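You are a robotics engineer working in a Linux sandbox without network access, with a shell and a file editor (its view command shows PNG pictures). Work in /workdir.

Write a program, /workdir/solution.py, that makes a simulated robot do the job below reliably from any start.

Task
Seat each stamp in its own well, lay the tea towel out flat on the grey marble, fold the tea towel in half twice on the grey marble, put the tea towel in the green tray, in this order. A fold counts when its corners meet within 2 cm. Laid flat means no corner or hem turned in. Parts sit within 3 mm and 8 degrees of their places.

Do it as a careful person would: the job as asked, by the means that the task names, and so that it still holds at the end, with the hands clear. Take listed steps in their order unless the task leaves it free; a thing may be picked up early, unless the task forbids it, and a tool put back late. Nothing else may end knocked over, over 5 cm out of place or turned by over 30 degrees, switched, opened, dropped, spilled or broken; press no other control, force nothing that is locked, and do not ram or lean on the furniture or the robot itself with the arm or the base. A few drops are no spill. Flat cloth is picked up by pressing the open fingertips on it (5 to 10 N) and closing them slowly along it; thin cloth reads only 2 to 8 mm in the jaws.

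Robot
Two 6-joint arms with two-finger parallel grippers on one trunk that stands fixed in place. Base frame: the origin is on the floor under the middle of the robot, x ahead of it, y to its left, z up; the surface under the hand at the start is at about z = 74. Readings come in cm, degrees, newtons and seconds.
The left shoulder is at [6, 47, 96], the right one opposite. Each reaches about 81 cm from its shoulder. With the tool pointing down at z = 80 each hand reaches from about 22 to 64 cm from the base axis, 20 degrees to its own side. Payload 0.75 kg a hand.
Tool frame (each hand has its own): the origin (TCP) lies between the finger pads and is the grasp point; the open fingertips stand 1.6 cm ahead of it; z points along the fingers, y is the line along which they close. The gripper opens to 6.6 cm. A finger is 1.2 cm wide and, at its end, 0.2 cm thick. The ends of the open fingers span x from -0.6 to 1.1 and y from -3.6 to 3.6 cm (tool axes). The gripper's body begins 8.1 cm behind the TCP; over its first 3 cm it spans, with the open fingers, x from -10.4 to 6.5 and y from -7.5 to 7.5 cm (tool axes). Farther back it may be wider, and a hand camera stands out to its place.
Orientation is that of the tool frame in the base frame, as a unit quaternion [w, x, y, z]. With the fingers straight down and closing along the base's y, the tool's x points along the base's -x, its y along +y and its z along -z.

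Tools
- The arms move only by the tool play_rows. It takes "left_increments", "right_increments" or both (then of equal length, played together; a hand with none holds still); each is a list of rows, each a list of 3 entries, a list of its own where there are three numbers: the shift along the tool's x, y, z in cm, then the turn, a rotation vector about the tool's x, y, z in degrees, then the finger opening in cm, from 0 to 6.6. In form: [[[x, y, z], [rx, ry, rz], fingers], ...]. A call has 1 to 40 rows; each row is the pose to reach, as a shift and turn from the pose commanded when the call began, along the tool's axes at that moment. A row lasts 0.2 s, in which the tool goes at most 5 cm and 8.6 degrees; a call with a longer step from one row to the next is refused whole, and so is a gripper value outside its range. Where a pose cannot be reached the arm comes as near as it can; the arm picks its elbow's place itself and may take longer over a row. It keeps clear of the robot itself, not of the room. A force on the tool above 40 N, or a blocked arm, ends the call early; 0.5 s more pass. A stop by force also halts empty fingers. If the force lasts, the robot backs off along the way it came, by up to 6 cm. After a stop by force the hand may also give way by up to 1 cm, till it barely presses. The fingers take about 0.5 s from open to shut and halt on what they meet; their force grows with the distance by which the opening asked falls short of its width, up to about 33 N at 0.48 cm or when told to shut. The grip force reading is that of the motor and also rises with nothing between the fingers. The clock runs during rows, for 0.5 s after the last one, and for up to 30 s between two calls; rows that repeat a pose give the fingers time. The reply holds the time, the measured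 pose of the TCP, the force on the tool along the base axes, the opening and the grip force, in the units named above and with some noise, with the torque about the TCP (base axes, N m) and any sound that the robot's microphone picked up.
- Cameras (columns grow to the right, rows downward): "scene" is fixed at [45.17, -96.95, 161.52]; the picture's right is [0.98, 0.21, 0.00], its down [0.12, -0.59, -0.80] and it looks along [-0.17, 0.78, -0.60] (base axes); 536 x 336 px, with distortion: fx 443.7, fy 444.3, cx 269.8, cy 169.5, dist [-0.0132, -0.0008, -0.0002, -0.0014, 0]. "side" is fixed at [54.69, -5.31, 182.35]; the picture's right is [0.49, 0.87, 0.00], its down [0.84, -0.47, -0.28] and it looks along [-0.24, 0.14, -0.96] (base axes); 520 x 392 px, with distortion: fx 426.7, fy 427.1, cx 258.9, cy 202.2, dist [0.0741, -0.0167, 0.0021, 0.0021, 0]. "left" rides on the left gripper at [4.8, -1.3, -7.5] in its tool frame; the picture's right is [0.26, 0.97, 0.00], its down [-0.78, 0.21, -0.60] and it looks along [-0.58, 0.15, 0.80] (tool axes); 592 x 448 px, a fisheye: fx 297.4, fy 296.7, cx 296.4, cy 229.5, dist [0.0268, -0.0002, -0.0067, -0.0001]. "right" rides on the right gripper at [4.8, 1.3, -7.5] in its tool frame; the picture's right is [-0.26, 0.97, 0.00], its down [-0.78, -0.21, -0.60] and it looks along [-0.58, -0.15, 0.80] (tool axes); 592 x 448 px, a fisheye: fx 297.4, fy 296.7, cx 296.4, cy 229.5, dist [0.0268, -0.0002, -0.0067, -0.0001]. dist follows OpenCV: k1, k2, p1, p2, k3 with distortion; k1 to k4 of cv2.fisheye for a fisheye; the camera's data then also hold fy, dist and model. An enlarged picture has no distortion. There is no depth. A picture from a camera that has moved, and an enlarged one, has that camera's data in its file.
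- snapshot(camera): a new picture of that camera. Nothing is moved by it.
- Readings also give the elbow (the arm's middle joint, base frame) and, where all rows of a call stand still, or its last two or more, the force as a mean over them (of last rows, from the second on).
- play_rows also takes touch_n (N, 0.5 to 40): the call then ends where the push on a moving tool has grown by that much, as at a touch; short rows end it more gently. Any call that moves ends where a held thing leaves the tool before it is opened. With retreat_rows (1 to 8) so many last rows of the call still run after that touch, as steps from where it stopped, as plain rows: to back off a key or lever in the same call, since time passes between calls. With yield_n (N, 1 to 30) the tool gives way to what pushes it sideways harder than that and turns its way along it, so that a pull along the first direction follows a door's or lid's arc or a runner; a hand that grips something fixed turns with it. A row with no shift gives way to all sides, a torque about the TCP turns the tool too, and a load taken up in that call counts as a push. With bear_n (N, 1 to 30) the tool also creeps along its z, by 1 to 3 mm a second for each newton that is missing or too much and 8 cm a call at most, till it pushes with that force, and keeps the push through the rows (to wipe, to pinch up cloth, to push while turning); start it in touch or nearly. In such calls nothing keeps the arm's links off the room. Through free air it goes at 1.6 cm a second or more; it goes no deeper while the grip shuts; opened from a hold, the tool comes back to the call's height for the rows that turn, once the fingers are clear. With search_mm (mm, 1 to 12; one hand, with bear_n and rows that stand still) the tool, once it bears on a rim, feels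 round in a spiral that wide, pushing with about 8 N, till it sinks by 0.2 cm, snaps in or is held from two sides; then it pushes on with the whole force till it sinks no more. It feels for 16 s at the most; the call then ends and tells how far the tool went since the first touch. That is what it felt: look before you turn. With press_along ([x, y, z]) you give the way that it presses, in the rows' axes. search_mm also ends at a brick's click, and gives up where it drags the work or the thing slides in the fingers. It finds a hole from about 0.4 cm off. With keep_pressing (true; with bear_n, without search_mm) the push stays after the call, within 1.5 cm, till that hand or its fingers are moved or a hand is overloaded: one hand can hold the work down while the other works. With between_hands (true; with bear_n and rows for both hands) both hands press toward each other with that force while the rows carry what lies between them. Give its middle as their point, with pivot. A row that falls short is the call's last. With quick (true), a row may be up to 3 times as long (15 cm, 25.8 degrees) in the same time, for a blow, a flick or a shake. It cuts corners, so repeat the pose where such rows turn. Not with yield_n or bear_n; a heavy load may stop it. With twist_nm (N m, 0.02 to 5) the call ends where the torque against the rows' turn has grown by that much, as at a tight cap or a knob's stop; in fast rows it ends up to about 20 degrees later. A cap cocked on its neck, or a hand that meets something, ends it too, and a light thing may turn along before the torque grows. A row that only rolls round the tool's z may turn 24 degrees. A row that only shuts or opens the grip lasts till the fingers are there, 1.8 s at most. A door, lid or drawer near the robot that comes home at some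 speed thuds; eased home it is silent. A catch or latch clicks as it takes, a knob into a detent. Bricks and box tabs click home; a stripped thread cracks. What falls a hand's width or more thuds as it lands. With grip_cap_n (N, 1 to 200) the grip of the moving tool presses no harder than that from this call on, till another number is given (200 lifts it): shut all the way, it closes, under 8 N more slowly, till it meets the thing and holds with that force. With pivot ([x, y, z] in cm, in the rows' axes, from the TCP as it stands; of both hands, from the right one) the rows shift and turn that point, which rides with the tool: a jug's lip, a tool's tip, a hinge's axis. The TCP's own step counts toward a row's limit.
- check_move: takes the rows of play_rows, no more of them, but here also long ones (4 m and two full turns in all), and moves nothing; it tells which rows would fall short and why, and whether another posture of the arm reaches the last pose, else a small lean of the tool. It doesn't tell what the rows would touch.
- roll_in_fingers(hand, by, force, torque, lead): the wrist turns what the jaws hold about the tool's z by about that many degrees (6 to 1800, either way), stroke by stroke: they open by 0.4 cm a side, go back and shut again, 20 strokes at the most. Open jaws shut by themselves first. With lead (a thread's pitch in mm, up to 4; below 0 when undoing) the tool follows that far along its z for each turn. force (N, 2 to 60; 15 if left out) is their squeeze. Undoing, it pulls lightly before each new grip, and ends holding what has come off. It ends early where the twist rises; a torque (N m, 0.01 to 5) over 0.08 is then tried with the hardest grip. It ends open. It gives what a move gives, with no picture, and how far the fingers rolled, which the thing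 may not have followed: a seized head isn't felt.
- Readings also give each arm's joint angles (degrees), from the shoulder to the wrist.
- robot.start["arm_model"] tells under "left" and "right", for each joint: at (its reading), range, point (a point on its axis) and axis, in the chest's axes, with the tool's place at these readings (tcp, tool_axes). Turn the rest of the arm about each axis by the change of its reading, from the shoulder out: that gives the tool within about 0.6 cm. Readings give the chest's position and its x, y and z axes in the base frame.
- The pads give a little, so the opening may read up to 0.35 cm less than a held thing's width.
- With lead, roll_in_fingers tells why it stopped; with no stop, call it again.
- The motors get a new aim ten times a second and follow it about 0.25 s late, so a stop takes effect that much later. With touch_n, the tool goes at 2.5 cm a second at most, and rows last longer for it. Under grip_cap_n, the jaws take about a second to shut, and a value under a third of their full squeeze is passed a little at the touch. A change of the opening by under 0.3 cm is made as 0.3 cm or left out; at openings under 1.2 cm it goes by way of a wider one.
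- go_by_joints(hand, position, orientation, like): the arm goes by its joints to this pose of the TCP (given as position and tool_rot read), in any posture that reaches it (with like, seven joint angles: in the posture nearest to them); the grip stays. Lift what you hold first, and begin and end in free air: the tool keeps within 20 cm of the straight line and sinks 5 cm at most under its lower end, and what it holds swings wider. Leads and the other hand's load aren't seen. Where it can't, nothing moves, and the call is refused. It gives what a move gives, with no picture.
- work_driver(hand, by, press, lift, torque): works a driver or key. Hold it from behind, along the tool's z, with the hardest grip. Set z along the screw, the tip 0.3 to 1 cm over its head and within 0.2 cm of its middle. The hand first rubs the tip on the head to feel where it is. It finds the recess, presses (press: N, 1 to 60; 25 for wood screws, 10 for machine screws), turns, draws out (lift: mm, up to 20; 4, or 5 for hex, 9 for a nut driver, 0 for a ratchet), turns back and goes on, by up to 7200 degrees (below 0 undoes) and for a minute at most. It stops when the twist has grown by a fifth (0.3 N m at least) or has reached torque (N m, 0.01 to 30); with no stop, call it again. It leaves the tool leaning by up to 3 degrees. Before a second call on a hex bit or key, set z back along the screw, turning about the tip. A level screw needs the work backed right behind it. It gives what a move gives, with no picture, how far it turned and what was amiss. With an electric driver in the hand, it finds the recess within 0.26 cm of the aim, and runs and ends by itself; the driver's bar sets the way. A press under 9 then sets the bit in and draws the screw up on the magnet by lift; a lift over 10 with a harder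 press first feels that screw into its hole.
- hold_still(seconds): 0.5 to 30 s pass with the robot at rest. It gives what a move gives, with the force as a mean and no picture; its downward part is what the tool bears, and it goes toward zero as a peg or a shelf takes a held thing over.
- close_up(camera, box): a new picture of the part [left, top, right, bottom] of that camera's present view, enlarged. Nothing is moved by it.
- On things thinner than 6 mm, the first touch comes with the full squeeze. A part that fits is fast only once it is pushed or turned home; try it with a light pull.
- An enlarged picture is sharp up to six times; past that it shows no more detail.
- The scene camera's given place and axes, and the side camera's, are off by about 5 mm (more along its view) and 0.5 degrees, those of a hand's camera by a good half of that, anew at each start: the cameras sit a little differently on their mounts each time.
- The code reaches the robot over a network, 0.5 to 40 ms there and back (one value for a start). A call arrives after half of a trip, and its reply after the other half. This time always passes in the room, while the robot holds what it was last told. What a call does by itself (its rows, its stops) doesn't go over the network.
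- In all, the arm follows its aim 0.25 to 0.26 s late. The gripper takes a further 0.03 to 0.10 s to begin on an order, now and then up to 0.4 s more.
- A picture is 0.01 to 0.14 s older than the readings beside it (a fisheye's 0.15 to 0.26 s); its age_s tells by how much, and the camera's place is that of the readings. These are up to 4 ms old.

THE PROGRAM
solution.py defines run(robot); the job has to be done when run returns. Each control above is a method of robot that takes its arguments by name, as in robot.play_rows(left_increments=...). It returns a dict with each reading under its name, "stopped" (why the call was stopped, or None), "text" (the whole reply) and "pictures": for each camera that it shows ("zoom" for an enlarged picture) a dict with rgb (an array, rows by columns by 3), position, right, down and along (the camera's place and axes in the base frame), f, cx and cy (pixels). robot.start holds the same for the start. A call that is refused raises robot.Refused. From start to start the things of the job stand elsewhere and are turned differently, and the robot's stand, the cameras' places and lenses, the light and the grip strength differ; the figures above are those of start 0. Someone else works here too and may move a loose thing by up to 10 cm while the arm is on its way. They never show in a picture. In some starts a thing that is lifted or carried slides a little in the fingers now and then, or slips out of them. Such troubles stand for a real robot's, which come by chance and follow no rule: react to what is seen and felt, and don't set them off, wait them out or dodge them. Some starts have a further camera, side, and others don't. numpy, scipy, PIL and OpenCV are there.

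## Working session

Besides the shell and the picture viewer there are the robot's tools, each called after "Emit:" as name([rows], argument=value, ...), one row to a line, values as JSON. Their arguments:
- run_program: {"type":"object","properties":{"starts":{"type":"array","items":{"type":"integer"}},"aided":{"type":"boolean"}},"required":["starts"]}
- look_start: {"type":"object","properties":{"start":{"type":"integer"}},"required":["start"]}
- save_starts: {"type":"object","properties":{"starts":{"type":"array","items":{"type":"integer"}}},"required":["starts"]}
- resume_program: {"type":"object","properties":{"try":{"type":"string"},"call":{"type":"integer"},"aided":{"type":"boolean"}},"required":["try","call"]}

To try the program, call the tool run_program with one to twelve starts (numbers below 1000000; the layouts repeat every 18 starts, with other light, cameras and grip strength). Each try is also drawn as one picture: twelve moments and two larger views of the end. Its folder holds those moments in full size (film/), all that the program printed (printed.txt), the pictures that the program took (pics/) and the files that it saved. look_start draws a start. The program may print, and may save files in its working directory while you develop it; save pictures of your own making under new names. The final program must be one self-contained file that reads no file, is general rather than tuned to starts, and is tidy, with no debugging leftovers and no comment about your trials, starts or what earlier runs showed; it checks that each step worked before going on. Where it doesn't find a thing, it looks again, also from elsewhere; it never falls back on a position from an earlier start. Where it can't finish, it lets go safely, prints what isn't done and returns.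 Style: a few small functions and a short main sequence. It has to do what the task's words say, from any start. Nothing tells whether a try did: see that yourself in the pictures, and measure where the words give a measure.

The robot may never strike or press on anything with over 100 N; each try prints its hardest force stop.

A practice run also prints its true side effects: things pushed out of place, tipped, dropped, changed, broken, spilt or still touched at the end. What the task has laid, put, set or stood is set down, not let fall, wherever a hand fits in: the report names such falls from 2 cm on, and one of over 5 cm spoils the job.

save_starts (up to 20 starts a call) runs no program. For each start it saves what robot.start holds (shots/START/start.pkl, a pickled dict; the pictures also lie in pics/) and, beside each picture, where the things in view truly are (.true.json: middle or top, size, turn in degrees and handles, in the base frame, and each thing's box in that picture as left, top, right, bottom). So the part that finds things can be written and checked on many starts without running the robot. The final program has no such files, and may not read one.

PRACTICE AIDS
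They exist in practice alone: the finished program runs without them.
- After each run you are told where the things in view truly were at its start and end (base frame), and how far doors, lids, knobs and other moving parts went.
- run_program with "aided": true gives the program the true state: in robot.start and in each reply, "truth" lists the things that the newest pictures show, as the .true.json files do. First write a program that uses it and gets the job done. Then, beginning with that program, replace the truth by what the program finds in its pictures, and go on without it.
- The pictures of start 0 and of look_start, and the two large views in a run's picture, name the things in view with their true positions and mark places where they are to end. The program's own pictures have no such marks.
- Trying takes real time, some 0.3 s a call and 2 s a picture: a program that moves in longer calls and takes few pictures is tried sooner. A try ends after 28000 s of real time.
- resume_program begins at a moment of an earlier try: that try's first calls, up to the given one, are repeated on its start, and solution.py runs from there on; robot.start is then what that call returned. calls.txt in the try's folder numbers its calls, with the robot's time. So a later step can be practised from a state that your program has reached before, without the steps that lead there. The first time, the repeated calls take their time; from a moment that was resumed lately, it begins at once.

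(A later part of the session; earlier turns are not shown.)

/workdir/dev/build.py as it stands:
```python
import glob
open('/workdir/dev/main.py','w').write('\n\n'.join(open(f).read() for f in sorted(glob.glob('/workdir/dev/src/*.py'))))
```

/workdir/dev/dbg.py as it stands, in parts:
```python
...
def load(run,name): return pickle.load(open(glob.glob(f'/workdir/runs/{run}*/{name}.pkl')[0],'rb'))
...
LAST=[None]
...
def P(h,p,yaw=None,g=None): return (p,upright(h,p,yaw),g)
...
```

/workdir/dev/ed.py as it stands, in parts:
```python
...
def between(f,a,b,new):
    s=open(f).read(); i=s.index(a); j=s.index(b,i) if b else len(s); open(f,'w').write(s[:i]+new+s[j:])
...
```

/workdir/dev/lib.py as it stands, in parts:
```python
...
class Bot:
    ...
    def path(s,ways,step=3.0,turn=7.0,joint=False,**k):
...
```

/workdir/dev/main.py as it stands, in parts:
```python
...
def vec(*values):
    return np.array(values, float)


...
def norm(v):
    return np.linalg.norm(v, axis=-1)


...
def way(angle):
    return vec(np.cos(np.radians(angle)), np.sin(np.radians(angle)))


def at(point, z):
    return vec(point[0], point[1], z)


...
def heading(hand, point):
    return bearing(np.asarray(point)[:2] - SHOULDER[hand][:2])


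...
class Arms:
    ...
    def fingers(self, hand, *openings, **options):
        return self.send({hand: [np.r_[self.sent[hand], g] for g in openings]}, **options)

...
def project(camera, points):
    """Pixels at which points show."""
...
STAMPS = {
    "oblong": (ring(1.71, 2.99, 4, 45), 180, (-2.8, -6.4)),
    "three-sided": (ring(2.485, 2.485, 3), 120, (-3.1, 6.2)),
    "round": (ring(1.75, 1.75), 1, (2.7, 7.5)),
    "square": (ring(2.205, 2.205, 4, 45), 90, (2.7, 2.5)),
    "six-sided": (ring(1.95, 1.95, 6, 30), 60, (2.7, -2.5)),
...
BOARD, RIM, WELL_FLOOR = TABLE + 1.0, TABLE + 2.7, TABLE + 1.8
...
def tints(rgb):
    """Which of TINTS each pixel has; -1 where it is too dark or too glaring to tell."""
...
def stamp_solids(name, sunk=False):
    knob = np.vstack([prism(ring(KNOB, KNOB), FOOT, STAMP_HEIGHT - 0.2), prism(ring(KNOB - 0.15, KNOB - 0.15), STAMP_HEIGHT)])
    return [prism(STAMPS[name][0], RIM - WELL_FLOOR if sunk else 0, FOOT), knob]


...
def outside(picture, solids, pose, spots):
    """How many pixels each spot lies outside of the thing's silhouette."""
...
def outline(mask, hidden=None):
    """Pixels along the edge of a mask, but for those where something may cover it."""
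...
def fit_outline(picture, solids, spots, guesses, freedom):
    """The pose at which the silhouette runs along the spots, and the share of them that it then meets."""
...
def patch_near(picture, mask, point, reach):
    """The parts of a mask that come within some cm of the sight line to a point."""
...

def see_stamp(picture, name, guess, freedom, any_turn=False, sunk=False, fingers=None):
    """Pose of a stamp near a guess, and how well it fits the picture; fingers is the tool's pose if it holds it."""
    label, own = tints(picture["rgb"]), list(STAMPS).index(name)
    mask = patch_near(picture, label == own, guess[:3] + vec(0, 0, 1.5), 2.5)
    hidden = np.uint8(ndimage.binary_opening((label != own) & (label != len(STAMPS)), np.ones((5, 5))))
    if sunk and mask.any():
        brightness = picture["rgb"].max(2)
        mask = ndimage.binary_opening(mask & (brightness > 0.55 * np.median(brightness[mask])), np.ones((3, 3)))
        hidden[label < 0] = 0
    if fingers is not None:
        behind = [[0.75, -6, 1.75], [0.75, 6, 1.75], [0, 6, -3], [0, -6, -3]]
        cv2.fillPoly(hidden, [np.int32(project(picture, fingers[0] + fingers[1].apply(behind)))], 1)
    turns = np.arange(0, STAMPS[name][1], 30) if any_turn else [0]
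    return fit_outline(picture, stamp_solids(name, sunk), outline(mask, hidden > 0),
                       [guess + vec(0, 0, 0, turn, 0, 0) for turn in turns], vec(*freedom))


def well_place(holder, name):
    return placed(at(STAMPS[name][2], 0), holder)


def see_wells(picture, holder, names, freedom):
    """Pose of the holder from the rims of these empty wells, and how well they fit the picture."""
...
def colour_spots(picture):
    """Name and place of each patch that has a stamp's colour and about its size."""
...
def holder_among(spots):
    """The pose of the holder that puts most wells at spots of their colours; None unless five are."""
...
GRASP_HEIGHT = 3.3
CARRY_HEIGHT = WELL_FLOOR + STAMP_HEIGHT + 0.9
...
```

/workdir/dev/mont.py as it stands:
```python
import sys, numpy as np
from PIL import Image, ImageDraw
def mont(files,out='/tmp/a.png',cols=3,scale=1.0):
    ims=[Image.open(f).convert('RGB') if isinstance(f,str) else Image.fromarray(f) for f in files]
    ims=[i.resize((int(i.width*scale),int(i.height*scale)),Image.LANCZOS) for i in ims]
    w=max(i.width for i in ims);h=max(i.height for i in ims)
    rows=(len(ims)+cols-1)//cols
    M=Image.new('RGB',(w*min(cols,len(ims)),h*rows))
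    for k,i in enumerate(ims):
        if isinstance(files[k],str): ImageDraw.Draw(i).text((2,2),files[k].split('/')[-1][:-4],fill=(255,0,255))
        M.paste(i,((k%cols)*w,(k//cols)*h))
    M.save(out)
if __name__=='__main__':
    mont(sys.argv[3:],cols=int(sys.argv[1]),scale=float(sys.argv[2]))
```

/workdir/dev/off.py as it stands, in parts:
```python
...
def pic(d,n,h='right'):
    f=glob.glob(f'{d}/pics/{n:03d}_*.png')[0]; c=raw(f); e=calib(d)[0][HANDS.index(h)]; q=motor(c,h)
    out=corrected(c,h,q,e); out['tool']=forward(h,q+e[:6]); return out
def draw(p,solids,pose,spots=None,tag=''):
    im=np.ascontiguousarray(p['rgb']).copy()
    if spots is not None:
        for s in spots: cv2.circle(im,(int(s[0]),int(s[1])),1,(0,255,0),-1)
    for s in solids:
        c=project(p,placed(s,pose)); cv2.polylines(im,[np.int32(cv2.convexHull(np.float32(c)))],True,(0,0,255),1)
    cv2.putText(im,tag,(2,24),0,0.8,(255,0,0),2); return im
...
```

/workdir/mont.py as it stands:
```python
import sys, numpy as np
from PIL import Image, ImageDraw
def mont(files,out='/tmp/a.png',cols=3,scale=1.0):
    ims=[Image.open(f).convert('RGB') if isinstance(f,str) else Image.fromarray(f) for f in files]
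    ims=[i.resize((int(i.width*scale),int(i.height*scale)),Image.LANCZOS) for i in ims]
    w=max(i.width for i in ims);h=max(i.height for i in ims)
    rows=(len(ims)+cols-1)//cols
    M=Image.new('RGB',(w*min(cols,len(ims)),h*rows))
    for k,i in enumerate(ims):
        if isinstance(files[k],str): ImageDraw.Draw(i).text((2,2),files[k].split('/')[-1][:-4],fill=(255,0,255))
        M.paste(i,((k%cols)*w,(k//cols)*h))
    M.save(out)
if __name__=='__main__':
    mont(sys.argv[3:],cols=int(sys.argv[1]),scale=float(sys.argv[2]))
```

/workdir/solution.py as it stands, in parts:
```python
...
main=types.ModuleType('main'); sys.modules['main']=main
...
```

View /tmp/a.png

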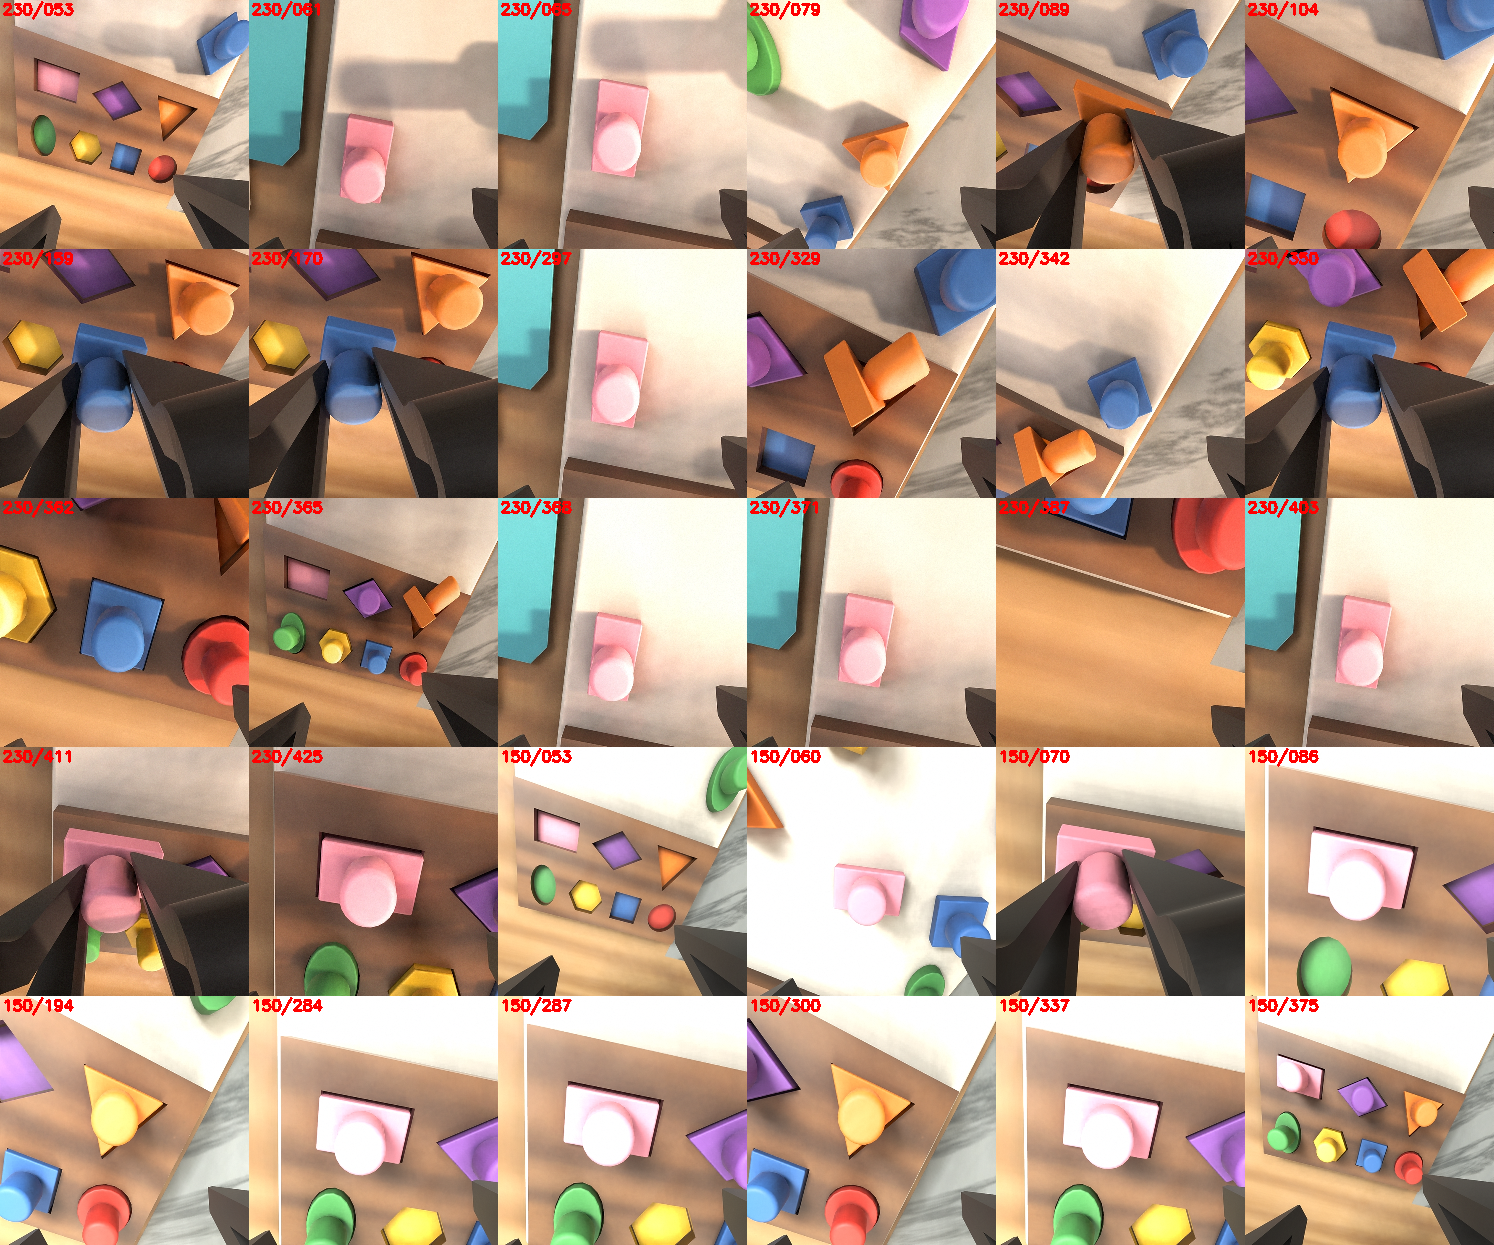

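```bash
cd /workdir; cat > /tmp/t2.py <<'EOF'
import sys; sys.path.insert(0,'/workdir/dev')
from off import *
# index all stamp-stage zooms
def index(d):
    k=d+'/idx.pkl'
    if os.path.exists(k): return pickle.load(open(k,'rb'))
    out=[]; holder=None
    for f in sorted(glob.glob(d+'/pics/*.png')):
        n=int(os.path.basename(f)[:3])
        if n<46: continue
        if 'right' in f and holder is None: holder=holder_among(colour_spots(pic(d,n))); continue
        if 'zoom' not in f: continue
        c=json.load(open(f[:-4]+'.json'))
        if c['position'][2]>102: break
        p=pic(d,n); P,R=p['tool']
        if not out:
            for _ in range(3): holder,fit=see_wells(p,holder,list(STAMPS),(2,2,0.02,10,0.01,0.01))
        out.append((n,P,R))
    pickle.dump((holder,out),open(k,'wb')); return holder,out
if __name__=='__main__':
  for s in sys.argv[1:]:
    d=f'/workdir/runs/084_start{s}'; h,o=index(d); print(s,h,' '.join(f'{n}:{P[2]:.1f}' for n,P,R in o[:14]))
EOF
cp /tmp/t2.py dev/idx.py; time (python3 dev/idx.py 218 219 121 123 216 217 & python3 dev/idx.py 150 230 224 225 226 233; wait)
```

```text
150 [ 50.61 -21.14  76.69   0.24   0.    -0.  ] 53:92.9 60:85.6 70:84.2 86:86.0 90:93.1 94:85.4 103:84.2 119:86.0 122:92.7 133:85.5 142:84.2 157:86.0 160:92.8 164:85.3
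230 [ 50.94 -21.12  76.73   0.4    0.    -0.  ] 53:92.9 61:85.6 65:85.6 75:92.9 79:85.7 89:84.0 104:85.9 108:93.0 119:85.4 128:84.1 143:85.9 146:92.8 150:85.3 159:84.0
224 [ 51.17 -31.62  76.64  -0.08   0.    -0.  ] 60:93.0 67:85.5 77:84.3 93:86.0 96:93.0 100:85.3 110:84.2 122:86.1 126:93.0 136:85.4 146:84.4 160:86.0 164:92.7 167:85.3
225 [ 50.71 -21.78  76.7   -0.41   0.    -0.  ] 54:93.0 61:85.6 71:84.3 83:84.1 97:85.9 101:92.9 105:85.3 114:84.4 129:86.0 133:92.8 143:85.5 152:84.2 167:86.1 170:92.8
226 [ 50.72 -21.54  76.61  -0.18   0.     0.  ] 53:93.0 60:85.7 70:84.3 85:85.9 89:93.2 93:85.2 103:84.2 116:85.8 119:93.0 130:85.4 139:84.2 152:85.9 155:92.8 159:85.2
233 [ 50.88 -21.61  76.78  -0.37   0.    -0.  ] 53:92.9 61:85.5 71:84.2 84:86.0 88:92.8 92:85.5 102:84.3 117:85.9 121:93.1 131:85.4 141:84.0 155:85.9 159:93.0 162:85.6
218 [ 51.14 -11.31  76.72   0.1    0.    -0.  ] 53:92.8 60:85.3 70:84.5 85:86.0 88:93.1 92:85.6 102:84.0 117:86.1 120:93.1 131:85.3 140:84.3 155:86.0 158:93.3 162:85.4
219 [ 50.55 -21.02  76.67   0.17   0.    -0.  ] 53:92.9 61:85.3 71:84.3 83:84.1 106:92.9 110:85.5 119:84.3 132:86.1 135:93.4 146:85.5 155:84.3 169:86.0 173:93.0 176:85.4
121 [ 50.53 -21.71  76.65   0.14   0.     0.  ] 53:93.0 60:85.5 70:84.1 85:86.0 88:93.0 92:85.5 103:93.0 114:85.4 123:84.2 138:86.0 142:92.8 145:85.5 155:84.2 168:86.0
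123 [ 50.24 -21.09  76.59   0.6    0.     0.  ] 53:93.0 60:85.5 70:83.8 83:85.9 87:93.0 91:85.4 101:84.3 114:86.0 117:92.9 128:85.4 137:84.1 152:86.0 155:92.9 159:85.5
216 [ 50.94 -21.02  76.68   0.38   0.     0.  ] 53:93.0 60:85.5 70:84.0 85:86.1 88:93.0 92:85.5 102:84.3 116:86.1 119:92.8 130:85.5 139:84.4 153:86.0 156:92.8 160:85.2
217 [ 50.28 -11.24  76.69  -0.03   0.    -0.  ] 53:92.9 60:85.4 70:83.8 83:85.9 87:92.8 91:85.2 101:92.9 112:85.4 121:84.1 136:86.3 140:93.1 143:85.4 153:84.1 166:85.8
real	1m8.204s
user	2m11.407s
sys	0m1.410s
```

```bash
cd /workdir; cat > dev/ds.py <<'EOF'
import sys; sys.path.insert(0,'/workdir/dev')
from off import *; from idx import index
STARTS=[218,219,150,230,121,123,216,217,224,225,226,233]
def items(s):
    d=f'/workdir/runs/084_start{s}'; holder,o=index(d); names=list(STAMPS); last=None
    for n,P,R in o:
        if P[2]>90: yield d,n,'holder',None,holder; continue
        if P[2]<84.8:
            c=P+R.apply([0,0,0]); cam=pic(d,n)['position']
            w=cam+(at(P,CARRY_HEIGHT)-cam)*(cam[2]-WELL_FLOOR)/(cam[2]-CARRY_HEIGHT)
            name=min(names,key=lambda k:norm((well_place(holder,k)-w)[:2]))
            yield d,n,'held',name,vec(*P[:2],P[2]-GRASP_HEIGHT,holder[3],0,0); continue
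        place=P[:2]-1.5*way(heading('right',P))
        name=min(names,key=lambda k:norm(well_place(holder,k)[:2]-place))
        if norm(well_place(holder,name)[:2]-place)<1.0: yield d,n,'seated',name,np.r_[at(well_place(holder,name),WELL_FLOOR),holder[3:]]; continue
        p=pic(d,n); lab=tints(p['rgb']); sp=project(p,at(place,BOARD+2)); r,c=np.indices(lab.shape); near=np.hypot(c-sp[0],r-sp[1])<70
        cnt=[(lab[near]==i).sum() for i in range(7)]
        yield d,n,'stand',names[int(np.argmax(cnt))],vec(*place,BOARD,0,0,0)
def load():
    k='/workdir/dev/ds.pkl'
    if not os.path.exists(k): pickle.dump([i for s in STARTS for i in items(s)],open(k,'wb'))
    return pickle.load(open(k,'rb'))
def fit(it,p=None):
    d,n,kind,name,g=it; p=p or pic(d,n)
    if kind=='stand': return main.see_stamp(p,name,g,(3,3,1,30,1,1),any_turn=True)
    if kind=='held': return main.see_stamp(p,name,g,(1,1,0.2,10,0.5,0.5),fingers=p['tool'])
    if kind=='seated': return main.see_stamp(p,name,g,(1,1,1,10,1,1),sunk=True)
def one(it):
    pose,f=fit(it); return pose,f
if __name__=='__main__':
    from multiprocessing import Pool
    D=[i for i in load() if i[2]!='holder']
    with Pool(2) as P: R=P.map(one,D)
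    pickle.dump(list(zip(D,R)),open(f'/tmp/res_{sys.argv[1]}.pkl','wb'))
    for kind in('stand','held','seated'):
        fs=np.array([r[1] for i,r in zip(D,R) if i[2]==kind]); print(kind,len(fs),np.percentile(fs,[5,25,50,75]))
        for i,(pose,f) in zip(D,R):
            if i[2]==kind and (f<0.62 or kind=='seated' and (norm((pose-i[4])[:2])>0.3 or pose[2]>WELL_FLOOR+0.35)): print('  ',i[0][-3:],i[1],i[3],round(f,2),pose-i[4])
EOF
time OMP_NUM_THREADS=1 OPENBLAS_NUM_THREADS=1 python3 dev/ds.py old
```

```text
stand 101 [0.24 0.98 1.   1.  ]
   218 60 oblong 0.56 [  0.25   0.17  -0.64 162.55   0.99  -0.37]
   150 194 six-sided 0.15 [-1.22 -0.49 -1.18 38.12 -0.11  0.05]
   150 300 six-sided 0.59 [-0.59 -0.68 -4.6  82.81 -0.03 -0.13]
   230 65 oblong 0.38 [-0.25 -0.02 -0.61 89.21  0.9  -0.07]
   230 215 six-sided 0.14 [ 1.96  0.52  2.81 14.89 -0.45  0.02]
   230 294 oblong 0.53 [ 1.79 -0.11 -1.12 92.27  0.19  0.21]
   230 297 oblong 0.44 [-0.09 -0.1  -0.39 94.94 -0.23  0.06]
   230 368 oblong 0.47 [ 0.68  0.16 -0.23 93.41 -0.09 -0.3 ]
   230 371 oblong 0.43 [ 0.82  0.07 -1.53 92.66  0.53  1.15]
   230 387 three-sided 0.25 [-2.38 -0.52 10.47  1.82  0.41  0.63]
   230 400 oblong 0.43 [ 0.58  0.04 -0.16 93.36 -0.16  0.17]
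   230 403 oblong 0.33 [ 0.86  0.16 -1.12 89.74  1.    0.8 ]
   230 447 three-sided 0.02 [-1.88 -0.65  4.16 68.39 -0.19 -0.47]
   121 60 oblong 0.61 [ 0.17  0.42 -0.    9.97  0.14 -0.9 ]
   121 92 oblong 0.0 [0. 0. 0. 0. 0. 0.]
   217 91 oblong 0.0 [0. 0. 0. 0. 0. 0.]
   226 189 three-sided 0.24 [-1.03 -0.67  6.81  0.24 -0.07  0.28]
held 90 [0.94 0.99 1.   1.  ]
   123 70 oblong 0.55 [ 0.17 -0.01  0.   -5.99  0.06  0.  ]
seated 89 [0.42 0.89 1.   1.  ]
   218 85 oblong 0.28 [-0.16 -0.    1.27 -6.67  0.48  1.59]
   218 299 oblong 0.48 [-0.42  0.14  1.2   2.1   0.94  1.89]
   219 132 three-sided 0.6 [ 0.03  0.09  0.1   0.55 -0.63 -0.82]
   150 86 oblong 0.41 [ 0.13 -0.06 -0.54 -0.04  0.21 -0.19]
   150 119 three-sided 0.78 [-0.16 -0.16  0.36  0.24  0.21 -0.41]
   150 284 oblong 0.44 [ 0.13 -0.05 -0.47  0.03  0.25 -0.2 ]
   150 287 oblong 0.44 [ 0.1  -0.03 -0.46 -0.22  0.11 -0.17]
   150 334 oblong 0.42 [ 0.12 -0.05 -0.22 -0.01  0.28 -0.14]
   150 337 oblong 0.45 [ 0.16 -0.03 -0.38 -0.12  0.21 -0.3 ]
   230 104 three-sided 0.25 [-0.51 -0.18  1.73  0.37 -1.11  0.54]
   230 329 three-sided 0.1 [-0.9  -0.22  2.58  2.68  0.63 -0.13]
   230 425 oblong 0.47 [ 0.33  0.1  -1.43  0.71  1.61  1.36]
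   233 117 three-sided 1.0 [ 0.08  0.04  0.37  0.14  0.16 -0.66]
real	1m21.520s
user	2m1.662s
sys	0m7.161s
```

```bash
cd /workdir; cp -r dev/src dev/src_084; cat dev/ed.py; cat > /tmp/e.py <<'EOF'
import sys; sys.path.insert(0,'/workdir/dev'); from ed import *
between(B,'def see_stamp(','def well_place(','''def cut_out(picture, solids, pose, hidden):
    """The pixels that differ from their surroundings about where a thing shows at a pose, whatever their colour."""
    rgb = cv2.pyrDown(np.ascontiguousarray(picture["rgb"]))
    pixel = (pose[:3] - picture["position"]) @ picture["along"] / picture["f"]
    spots = 2 * np.indices(rgb.shape[:2])[::-1].reshape(2, -1).T
    depth = pixel * outside(picture, solids, pose, spots).reshape(rgb.shape[:2])
    marks = np.uint8([cv2.GC_FGD, cv2.GC_PR_FGD, cv2.GC_PR_BGD, cv2.GC_BGD])[np.digitize(depth, (-0.55, 0, 0.8))]
    marks[hidden[::2, ::2]] = cv2.GC_BGD
    if not (marks == cv2.GC_FGD).any() or not (marks == cv2.GC_BGD).any():
        return np.zeros_like(hidden)
    cv2.grabCut(rgb, marks, None, None, None, 3, cv2.GC_INIT_WITH_MASK)
    return cv2.pyrUp(np.float32(marks % 2), dstsize=hidden.shape[::-1]) > 0.5


def see_stamp(picture, name, guess, freedom, any_turn=False, sunk=False, fingers=None):
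    """Pose of a stamp near a guess, and how well it fits the picture; fingers is the tool's pose if it holds it."""
    label, own, solids = tints(picture["rgb"]), list(STAMPS).index(name), stamp_solids(name, sunk)
    mask = patch_near(picture, label == own, guess[:3] + vec(0, 0, 1.5), 2.5)
    hidden, covered = ndimage.binary_opening((label != own) & (label != len(STAMPS)), np.ones((5, 5))), np.zeros(label.shape, np.uint8)
    if sunk and mask.any():
        brightness = picture["rgb"].max(2)
        mask = ndimage.binary_opening(mask & (brightness > 0.55 * np.median(brightness[mask])), np.ones((3, 3)))
        hidden[label < 0] = False
    if fingers is not None:
        behind = [[0.75, -6, 1.75], [0.75, 6, 1.75], [0, 6, -3], [0, -6, -3]]
        cv2.fillPoly(covered, [np.int32(project(picture, fingers[0] + fingers[1].apply(behind)))], 1)
    guesses = [guess + vec(0, 0, 0, turn, 0, 0) for turn in (np.arange(0, STAMPS[name][1], 30) if any_turn else [0])]
    pose, fit = fit_outline(picture, solids, outline(mask, hidden | (covered > 0)), guesses, vec(*freedom))
    if fit < 0.85 and mask.sum() > 1000:
        mask = cut_out(picture, solids, pose if any_turn else guess, covered > 0)
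        hidden = covered > 0 if fingers is None else hidden | (covered > 0)
        pose, fit = max((pose, fit), fit_outline(picture, solids, outline(mask, hidden), guesses, vec(*freedom)), key=lambda seen: seen[1])
    return pose, fit


''')
EOF
python3 /tmp/e.py; python3 dev/build.py; cat > /tmp/t3.py <<'EOF'
import sys; sys.path.insert(0,'/workdir/dev')
from ds import *
import time
R=pickle.load(open('/tmp/res_old.pkl','rb')); ims=[]
for i,(pose,f) in R:
    if f<0.85:
        t=time.time(); p2,f2=fit(i); print(i[0][-3:],i[1],i[2],i[3],round(f,2),'->',round(f2,2),p2-i[4],round(time.time()-t,1))
        ims.append(cv2.resize(draw(*LAST[0],tag=f'{i[0][-3:]}/{i[1]} {f2:.2f}'),(240,240),interpolation=cv2.INTER_AREA))
mont(ims,cols=7)
EOF
time OMP_NUM_THREADS=1 python3 /tmp/t3.py
```

```text
def sub(f,a,b):
    s=open(f).read(); assert s.count(a)==1,(f,a,s.count(a)); open(f,'w').write(s.replace(a,b))
def between(f,a,b,new):
    s=open(f).read(); i=s.index(a); j=s.index(b,i) if b else len(s); open(f,'w').write(s[:i]+new+s[j:])
A,B,C,D,E,F,G=['dev/src/'+n+'.py' for n in('a_core','b_stampsee','c_stamps','d_clothsee','e_cloth','f_fold','g_run')]
218 60 stand oblong 0.56 -> 0.95 [  0.26   0.23  -0.14 162.63   0.58  -0.36] 0.7
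218 85 seated oblong 0.28 -> 0.65 [-0.21  0.05  1.02  0.27  1.49  4.76] 0.5
218 299 seated oblong 0.48 -> 0.5 [-0.48  0.09  1.42  2.12  0.7   2.76] 0.5
219 132 seated three-sided 0.6 -> 0.92 [-0.07 -0.08  1.01  0.5  -0.94 -2.64] 0.4
150 86 seated oblong 0.41 -> 0.94 [-0.26 -0.06  0.53  0.2   1.    0.37] 0.4
150 103 held three-sided 0.75 -> 0.96 [ 0.03  0.13  0.03 -0.09  0.01  0.06] 0.4
150 119 seated three-sided 0.78 -> 0.95 [-0.14 -0.1   0.58  0.56  1.07 -1.92] 0.5
150 194 stand six-sided 0.15 -> 0.2 [-1.44 -0.52 -0.27 30.27  0.41  1.34] 0.5
150 284 seated oblong 0.44 -> 0.91 [-0.24 -0.05  0.45  0.19  0.95  0.49] 0.5
150 287 seated oblong 0.44 -> 0.93 [-0.23 -0.02  0.49  0.2   1.06  0.35] 0.5
150 300 stand six-sided 0.59 -> 0.59 [-0.59 -0.68 -4.6  82.81 -0.03 -0.13] 0.5
150 334 seated oblong 0.42 -> 0.91 [-0.21 -0.01  0.48  0.1   0.88  0.68] 0.5
150 337 seated oblong 0.45 -> 0.94 [-0.17  0.    0.45  0.1   1.06  0.35] 0.5
230 61 stand round 0.64 -> 0.64 [ 0.47 -0.55  0.33 23.1   0.32  0.15] 0.5
230 65 stand oblong 0.38 -> 0.99 [-0.39  0.11  0.07 93.32  0.02 -0.14] 0.6
230 104 seated three-sided 0.25 -> 0.91 [-0.16 -0.09  0.73  0.21  0.27 -0.09] 0.5
230 215 stand six-sided 0.14 -> 0.15 [ 1.92  0.53  3.28 35.2   0.61 -0.38] 0.5
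230 229 seated six-sided 0.8 -> 1.0 [-0.26 -0.12  0.71  0.39  0.56 -0.05] 0.5
230 294 stand oblong 0.53 -> 0.99 [ 1.28 -0.01  0.06 93.26  0.23  0.03] 0.6
230 297 stand oblong 0.44 -> 0.99 [-0.2  -0.09  0.03 93.39  0.16  0.02] 0.6
230 329 seated three-sided 0.1 -> 0.4 [-0.76 -0.3   1.93  2.56  1.88 -2.83] 0.5
230 368 stand oblong 0.47 -> 0.87 [ 1.18  0.25  0.05 93.22  0.37  0.72] 0.6
230 371 stand oblong 0.43 -> 1.0 [ 0.29  0.16  0.05 93.31  0.29  0.14] 0.6
230 387 stand three-sided 0.25 -> 0.54 [-2.82 -0.7  12.03  2.99  0.86 -6.23] 0.7
230 400 stand oblong 0.43 -> 0.85 [ 1.07  0.11  0.1  93.15  0.31  0.82] 0.5
230 403 stand oblong 0.33 -> 1.0 [ 0.46  0.25  0.02 93.24  0.39  0.32] 0.6
230 425 seated oblong 0.47 -> 0.88 [-0.17 -0.09  0.61  0.24 -0.63  1.32] 0.5
230 447 stand three-sided 0.02 -> 0.26 [ -2.36  -0.79   3.87 -17.5   -1.98   0.94] 0.8
121 60 stand oblong 0.61 -> 1.0 [ 0.19  0.44 -0.08  9.91  0.2   0.12] 0.6
121 85 seated oblong 0.72 -> 0.99 [-0.01  0.02  0.37 -0.1  -0.61 -0.75] 0.5
121 92 stand oblong 0.0 -> 0.0 [0. 0. 0. 0. 0. 0.] 0.2
121 283 seated three-sided 0.84 -> 1.0 [-0.12  0.01  0.3  -0.09  0.43 -0.51] 0.5
123 70 held oblong 0.55 -> 0.99 [ 0.03  0.1   0.01 -0.11  0.02  0.01] 0.5
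217 91 stand oblong 0.0 -> 0.0 [0. 0. 0. 0. 0. 0.] 0.2
224 122 seated three-sided 0.79 -> 0.89 [-0.25 -0.05  1.03  0.07 -0.16  0.13] 0.5
224 204 held six-sided 0.8 -> 0.96 [-0.16  0.12  0.01  0.18 -0.05  0.04] 0.4
226 85 seated oblong 0.83 -> 1.0 [-0.02 -0.03 -0.05  0.4  -0.32  0.47] 0.4
226 189 stand three-sided 0.24 -> 0.51 [ -1.06  -0.39   6.99 119.9   -0.28   0.16] 0.7
233 84 seated oblong 0.8 -> 0.89 [-0.07 -0.04  0.26  0.09  0.15  1.36] 0.5
real	0m22.500s
user	0m21.841s
sys	0m1.011s
```

View /tmp/a.png

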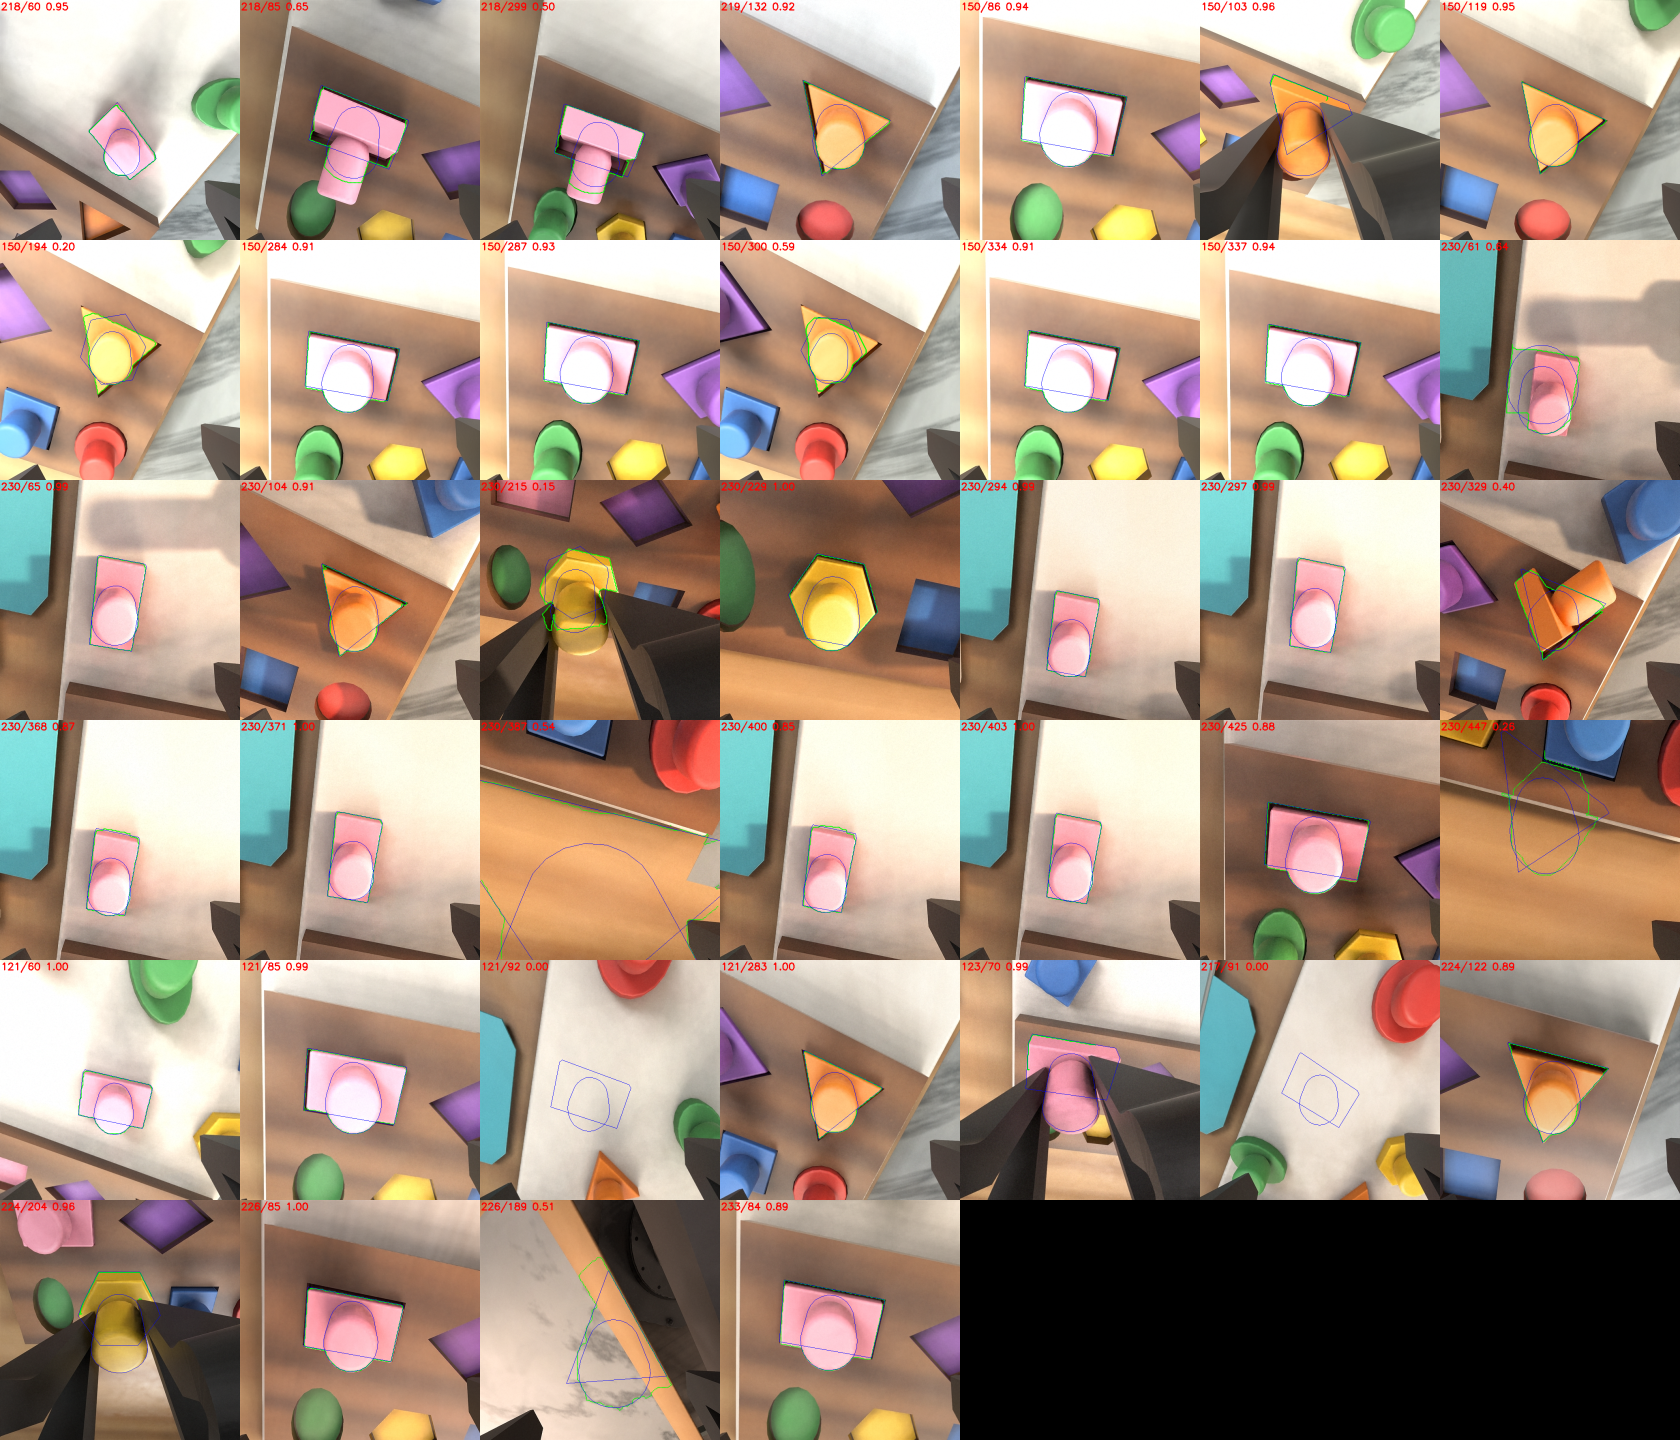

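```bash
cd /workdir; cat > /tmp/t4.py <<'EOF'
import sys; sys.path.insert(0,'/workdir/dev')
from ds import *
D=load(); ims=[]
def add(tag): ims.append(cv2.resize(draw(*LAST[0],tag=tag),(330,330),interpolation=cv2.INTER_AREA))
def wells(s,n,names):
    d=f'/workdir/runs/084_start{s}'; h=index(d)[0]; p=pic(d,n)
    for _ in range(3): h,f=see_wells(p,h,names,(2,2,0.02,10,0.01,0.01))
    print(s,n,h,round(f,2)); add(f'{s}/{n} {f:.2f}')
N=list(STAMPS)
wells(219,53,N); wells(219,106,N); wells(219,286,N[:1])
for i in D:
    if (i[0][-3:],i[1]) in [('219',71),('219',83),('230',159),('230',170),('225',71),('225',83)]:
        p,f=fit(i); print(i[0][-3:],i[1],i[3],p,f,p-i[4]); add(f'{i[0][-3:]}/{i[1]}')
d='/workdir/runs/084_start230'
for n in (192,204,232,262,291,307): ims.append(cv2.resize(pic(d,n)['rgb'],(330,330)))
mont(ims,cols=5)
print([ (i[1],i[2],i[3]) for i in D if i[0][-3:]=='225'])
EOF
OMP_NUM_THREADS=1 python3 /tmp/t4.py; sed -n 52,90p runs/084_start219/calls.txt | awk '{printf "%s:%s:%s ", $1,$2,substr($4,1,4)}'
```

```text
219 53 [ 50.55 -21.02  76.67   0.17   0.    -0.  ] 0.91
219 106 [ 50.74 -21.04  76.68   0.62   0.    -0.  ] 0.91
219 286 [ 50.27 -20.91  76.65   3.85   0.    -0.  ] 0.28
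219 71 oblong [ 45.2  -27.82  80.97  -1.82   0.05   0.02] 1.0 [-0.11  0.18  0.02 -1.99  0.05  0.02]
219 83 oblong [ 45.28 -27.87  80.79  -0.36   0.03   0.02] 0.990625 [-0.2   0.17  0.01 -0.53  0.03  0.02]
230 159 square [ 51.31 -19.31  80.6    2.22   0.     0.  ] 1.0 [ 0.11  0.13 -0.08  1.82  0.    0.  ]
230 170 square [ 50.99 -19.3   80.32   1.4   -0.06   0.01] 0.975609756097561 [ 0.07  0.12 -0.43  1.   -0.06  0.01]
225 71 oblong [ 45.55 -28.8   80.94  -0.37   0.02   0.02] 1.0 [-0.22 -0.   -0.07  0.04  0.02  0.02]
225 83 oblong [ 45.56 -28.68  80.76  -0.35   0.01   0.02] 1.0 [-0.24 -0.02 -0.08  0.06  0.01  0.02]
[(54, 'holder', None), (61, 'stand', 'oblong'), (71, 'held', 'oblong'), (83, 'held', 'oblong'), (97, 'seated', 'oblong'), (101, 'holder', None), (105, 'stand', 'three-sided'), (114, 'held', 'three-sided'), (129, 'seated', 'three-sided'), (133, 'holder', None), (143, 'stand', 'round'), (152, 'held', 'round'), (167, 'seated', 'round'), (170, 'holder', None), (174, 'stand', 'square'), (183, 'held', 'square'), (197, 'seated', 'square'), (200, 'holder', None), (204, 'stand', 'six-sided'), (213, 'held', 'six-sided'), (227, 'seated', 'six-sided'), (230, 'holder', None), (233, 'stand', 'oval'), (242, 'held', 'oval'), (254, 'seated', 'oval'), (257, 'holder', None), (260, 'stand', 'diamond'), (269, 'held', 'diamond'), (280, 'held', 'diamond'), (300, 'holder', None), (307, 'stand', 'diamond'), (315, 'held', 'diamond'), (328, 'seated', 'diamond')]
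52:67.1:play 53:68.2:play 54:69.3:play 55:70.7:play 56:72.0:play 57:73.9:play 58:74.9:hold 59:75.0:clos 60:76.2:play 61:77.3:play 62:78.5:play 63:80.0:play 64:81.6:play 65:83.3:play 66:84.9:play 67:86.4:play 68:87.5:hold 69:87.5:clos 70:88.7:play 71:89.8:play 72:91.0:play 73:92.6:play 74:94.2:play 75:95.9:play 76:97.5:play 77:100.1:play 78:101.2:play 79:102.4:play 80:103.9:play 81:105.3:play 82:106.2:play 83:109.0:play 84:110.0:hold 85:110.0:snap 86:112.9:play 87:114.0:hold 88:114.0:clos 89:118.8:play 90:119.8:hold 
```

View /tmp/a.png

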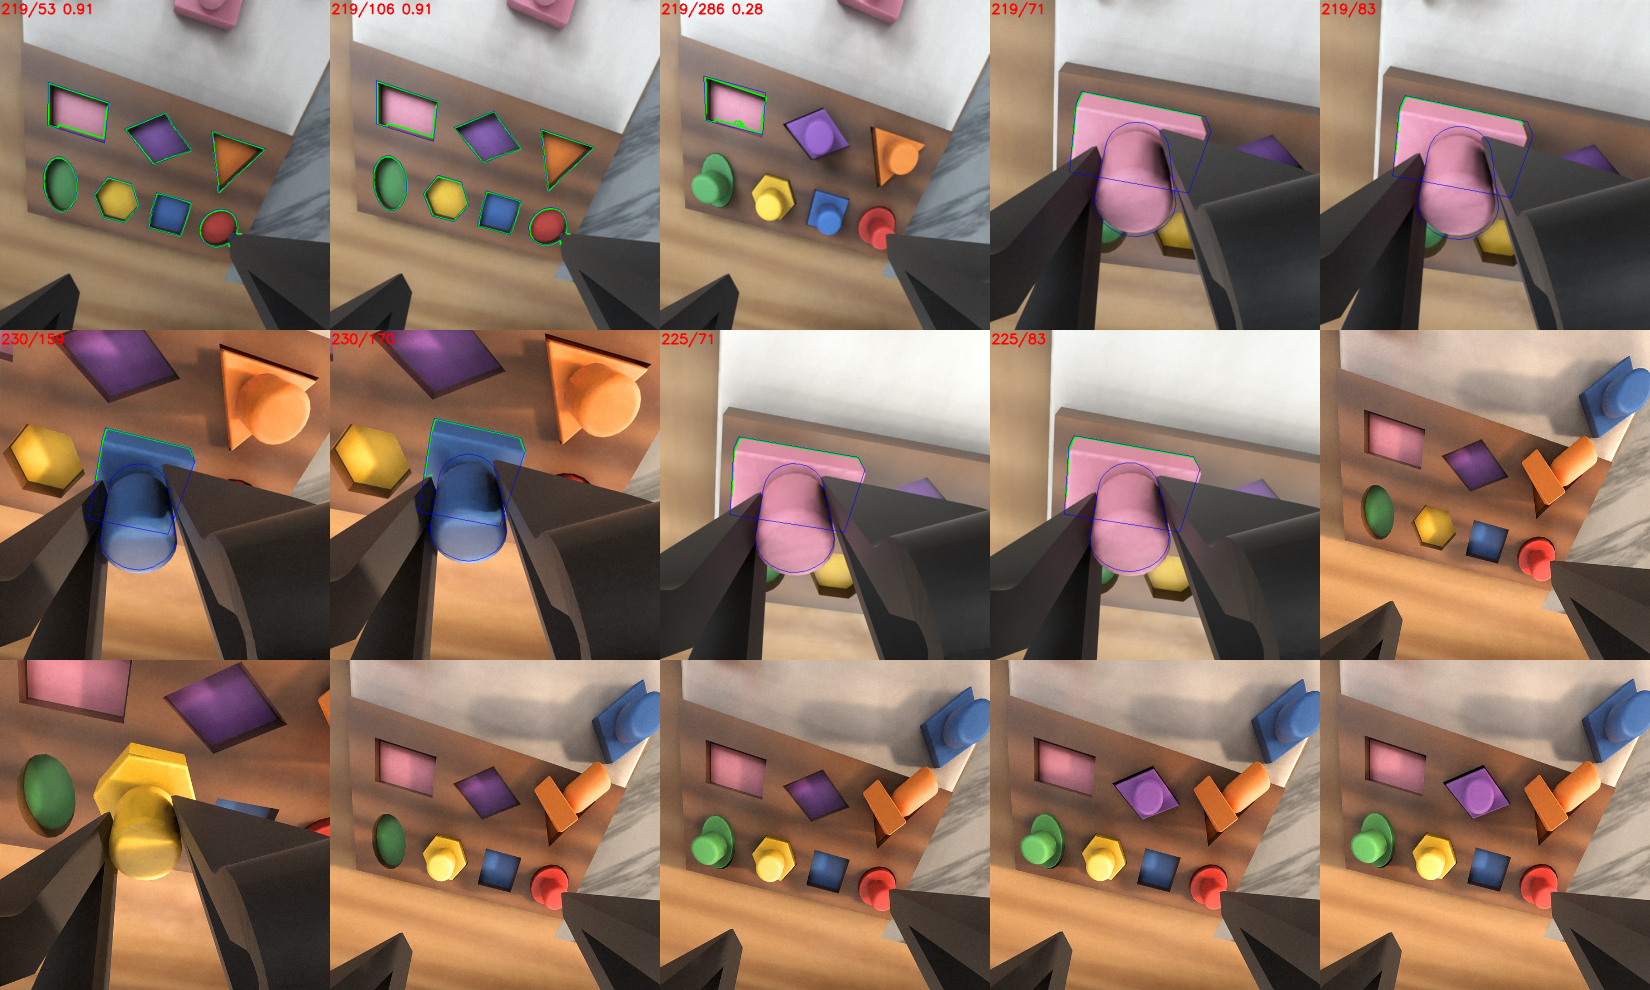

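```bash
cd /workdir; cat > /tmp/t5.py <<'EOF'
import sys; sys.path.insert(0,'/workdir/dev')
from ds import *
from multiprocessing import Pool
D=load(); R=pickle.load(open('/tmp/res_old.pkl','rb'))
def go(s):
    d=f'/workdir/runs/084_start{s}'; h0=index(d)[0]; todo=list(STAMPS); out=[]; k=0
    for i in D:
        if i[0]!=d: continue
        if i[2]=='seated' and i[3] in todo: todo.remove(i[3])
        if i[2]=='holder' and k<4:
            k+=1; h=h0; p=pic(d,i[1])
            for _ in range(2): h,f=see_wells(p,h,todo,(2,2,0.02,10,0.01,0.01))
            out.append(f'{(h-h0)[[0,1,3]]}')
    se=np.median([(p-i[4])[:3] for i,(p,f) in R if i[0]==d and i[2]=='seated' and f>0.9],0)
    return f'{s} '+' '.join(out[1:])+f' seated-first {se}'
with Pool(2) as P: print('\n'.join(P.map(go,STARTS)))
EOF
time OMP_NUM_THREADS=1 OPENBLAS_NUM_THREADS=1 python3 /tmp/t5.py
```

```text
218 [ 0.02  0.03 -0.05] [-0.01  0.05 -0.02] [ 0.    0.03 -0.  ] seated-first [0.03 0.02 0.18]
219 [ 0.2  -0.02  0.46] [ 0.2  -0.02  0.47] [ 0.2  -0.01  0.54] seated-first [ 0.13 -0.02  0.21]
150 [ 0.02 -0.01 -0.04] [-0.02  0.   -0.  ] [-0.01  0.01  0.06] seated-first [ 0.01 -0.06  0.12]
230 [-0.01  0.01  0.  ] [ 0.01 -0.01  0.03] [ 0.02 -0.   -0.03] seated-first [-0.06 -0.05  0.15]
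121 [ 0.    0.01 -0.04] [-0.02 -0.01 -0.05] [-0.    0.01 -0.03] seated-first [-0.06 -0.01  0.11]
123 [ 0.   -0.   -0.01] [0.02 0.01 0.03] [0.02 0.   0.08] seated-first [-0.06  0.07  0.02]
216 [-0.   -0.    0.05] [-0.03 -0.02  0.05] [0.01 0.   0.06] seated-first [-0.    0.03  0.12]
217 [-0.02  0.01  0.02] [-0.01  0.    0.01] [-0.04 -0.03  0.01] seated-first [-0.01 -0.1   0.13]
224 [-0.01  0.   -0.01] [-0.01  0.01  0.04] [-0.01 -0.02  0.06] seated-first [ 0.07 -0.03 -0.  ]
225 [ 0.04  0.02 -0.02] [0.01 0.02 0.02] [0.02 0.01 0.07] seated-first [-0.   -0.01  0.19]
226 [ 0.01 -0.01 -0.04] [ 0.03 -0.02  0.01] [-0.   -0.    0.04] seated-first [ 0.11 -0.02 -0.09]
233 [0.01 0.03 0.02] [0.01 0.04 0.08] [0.02 0.02 0.14] seated-first [0.05 0.01 0.24]
real	0m39.:00s
user	1m15.664s
sys	0m2.233s
```

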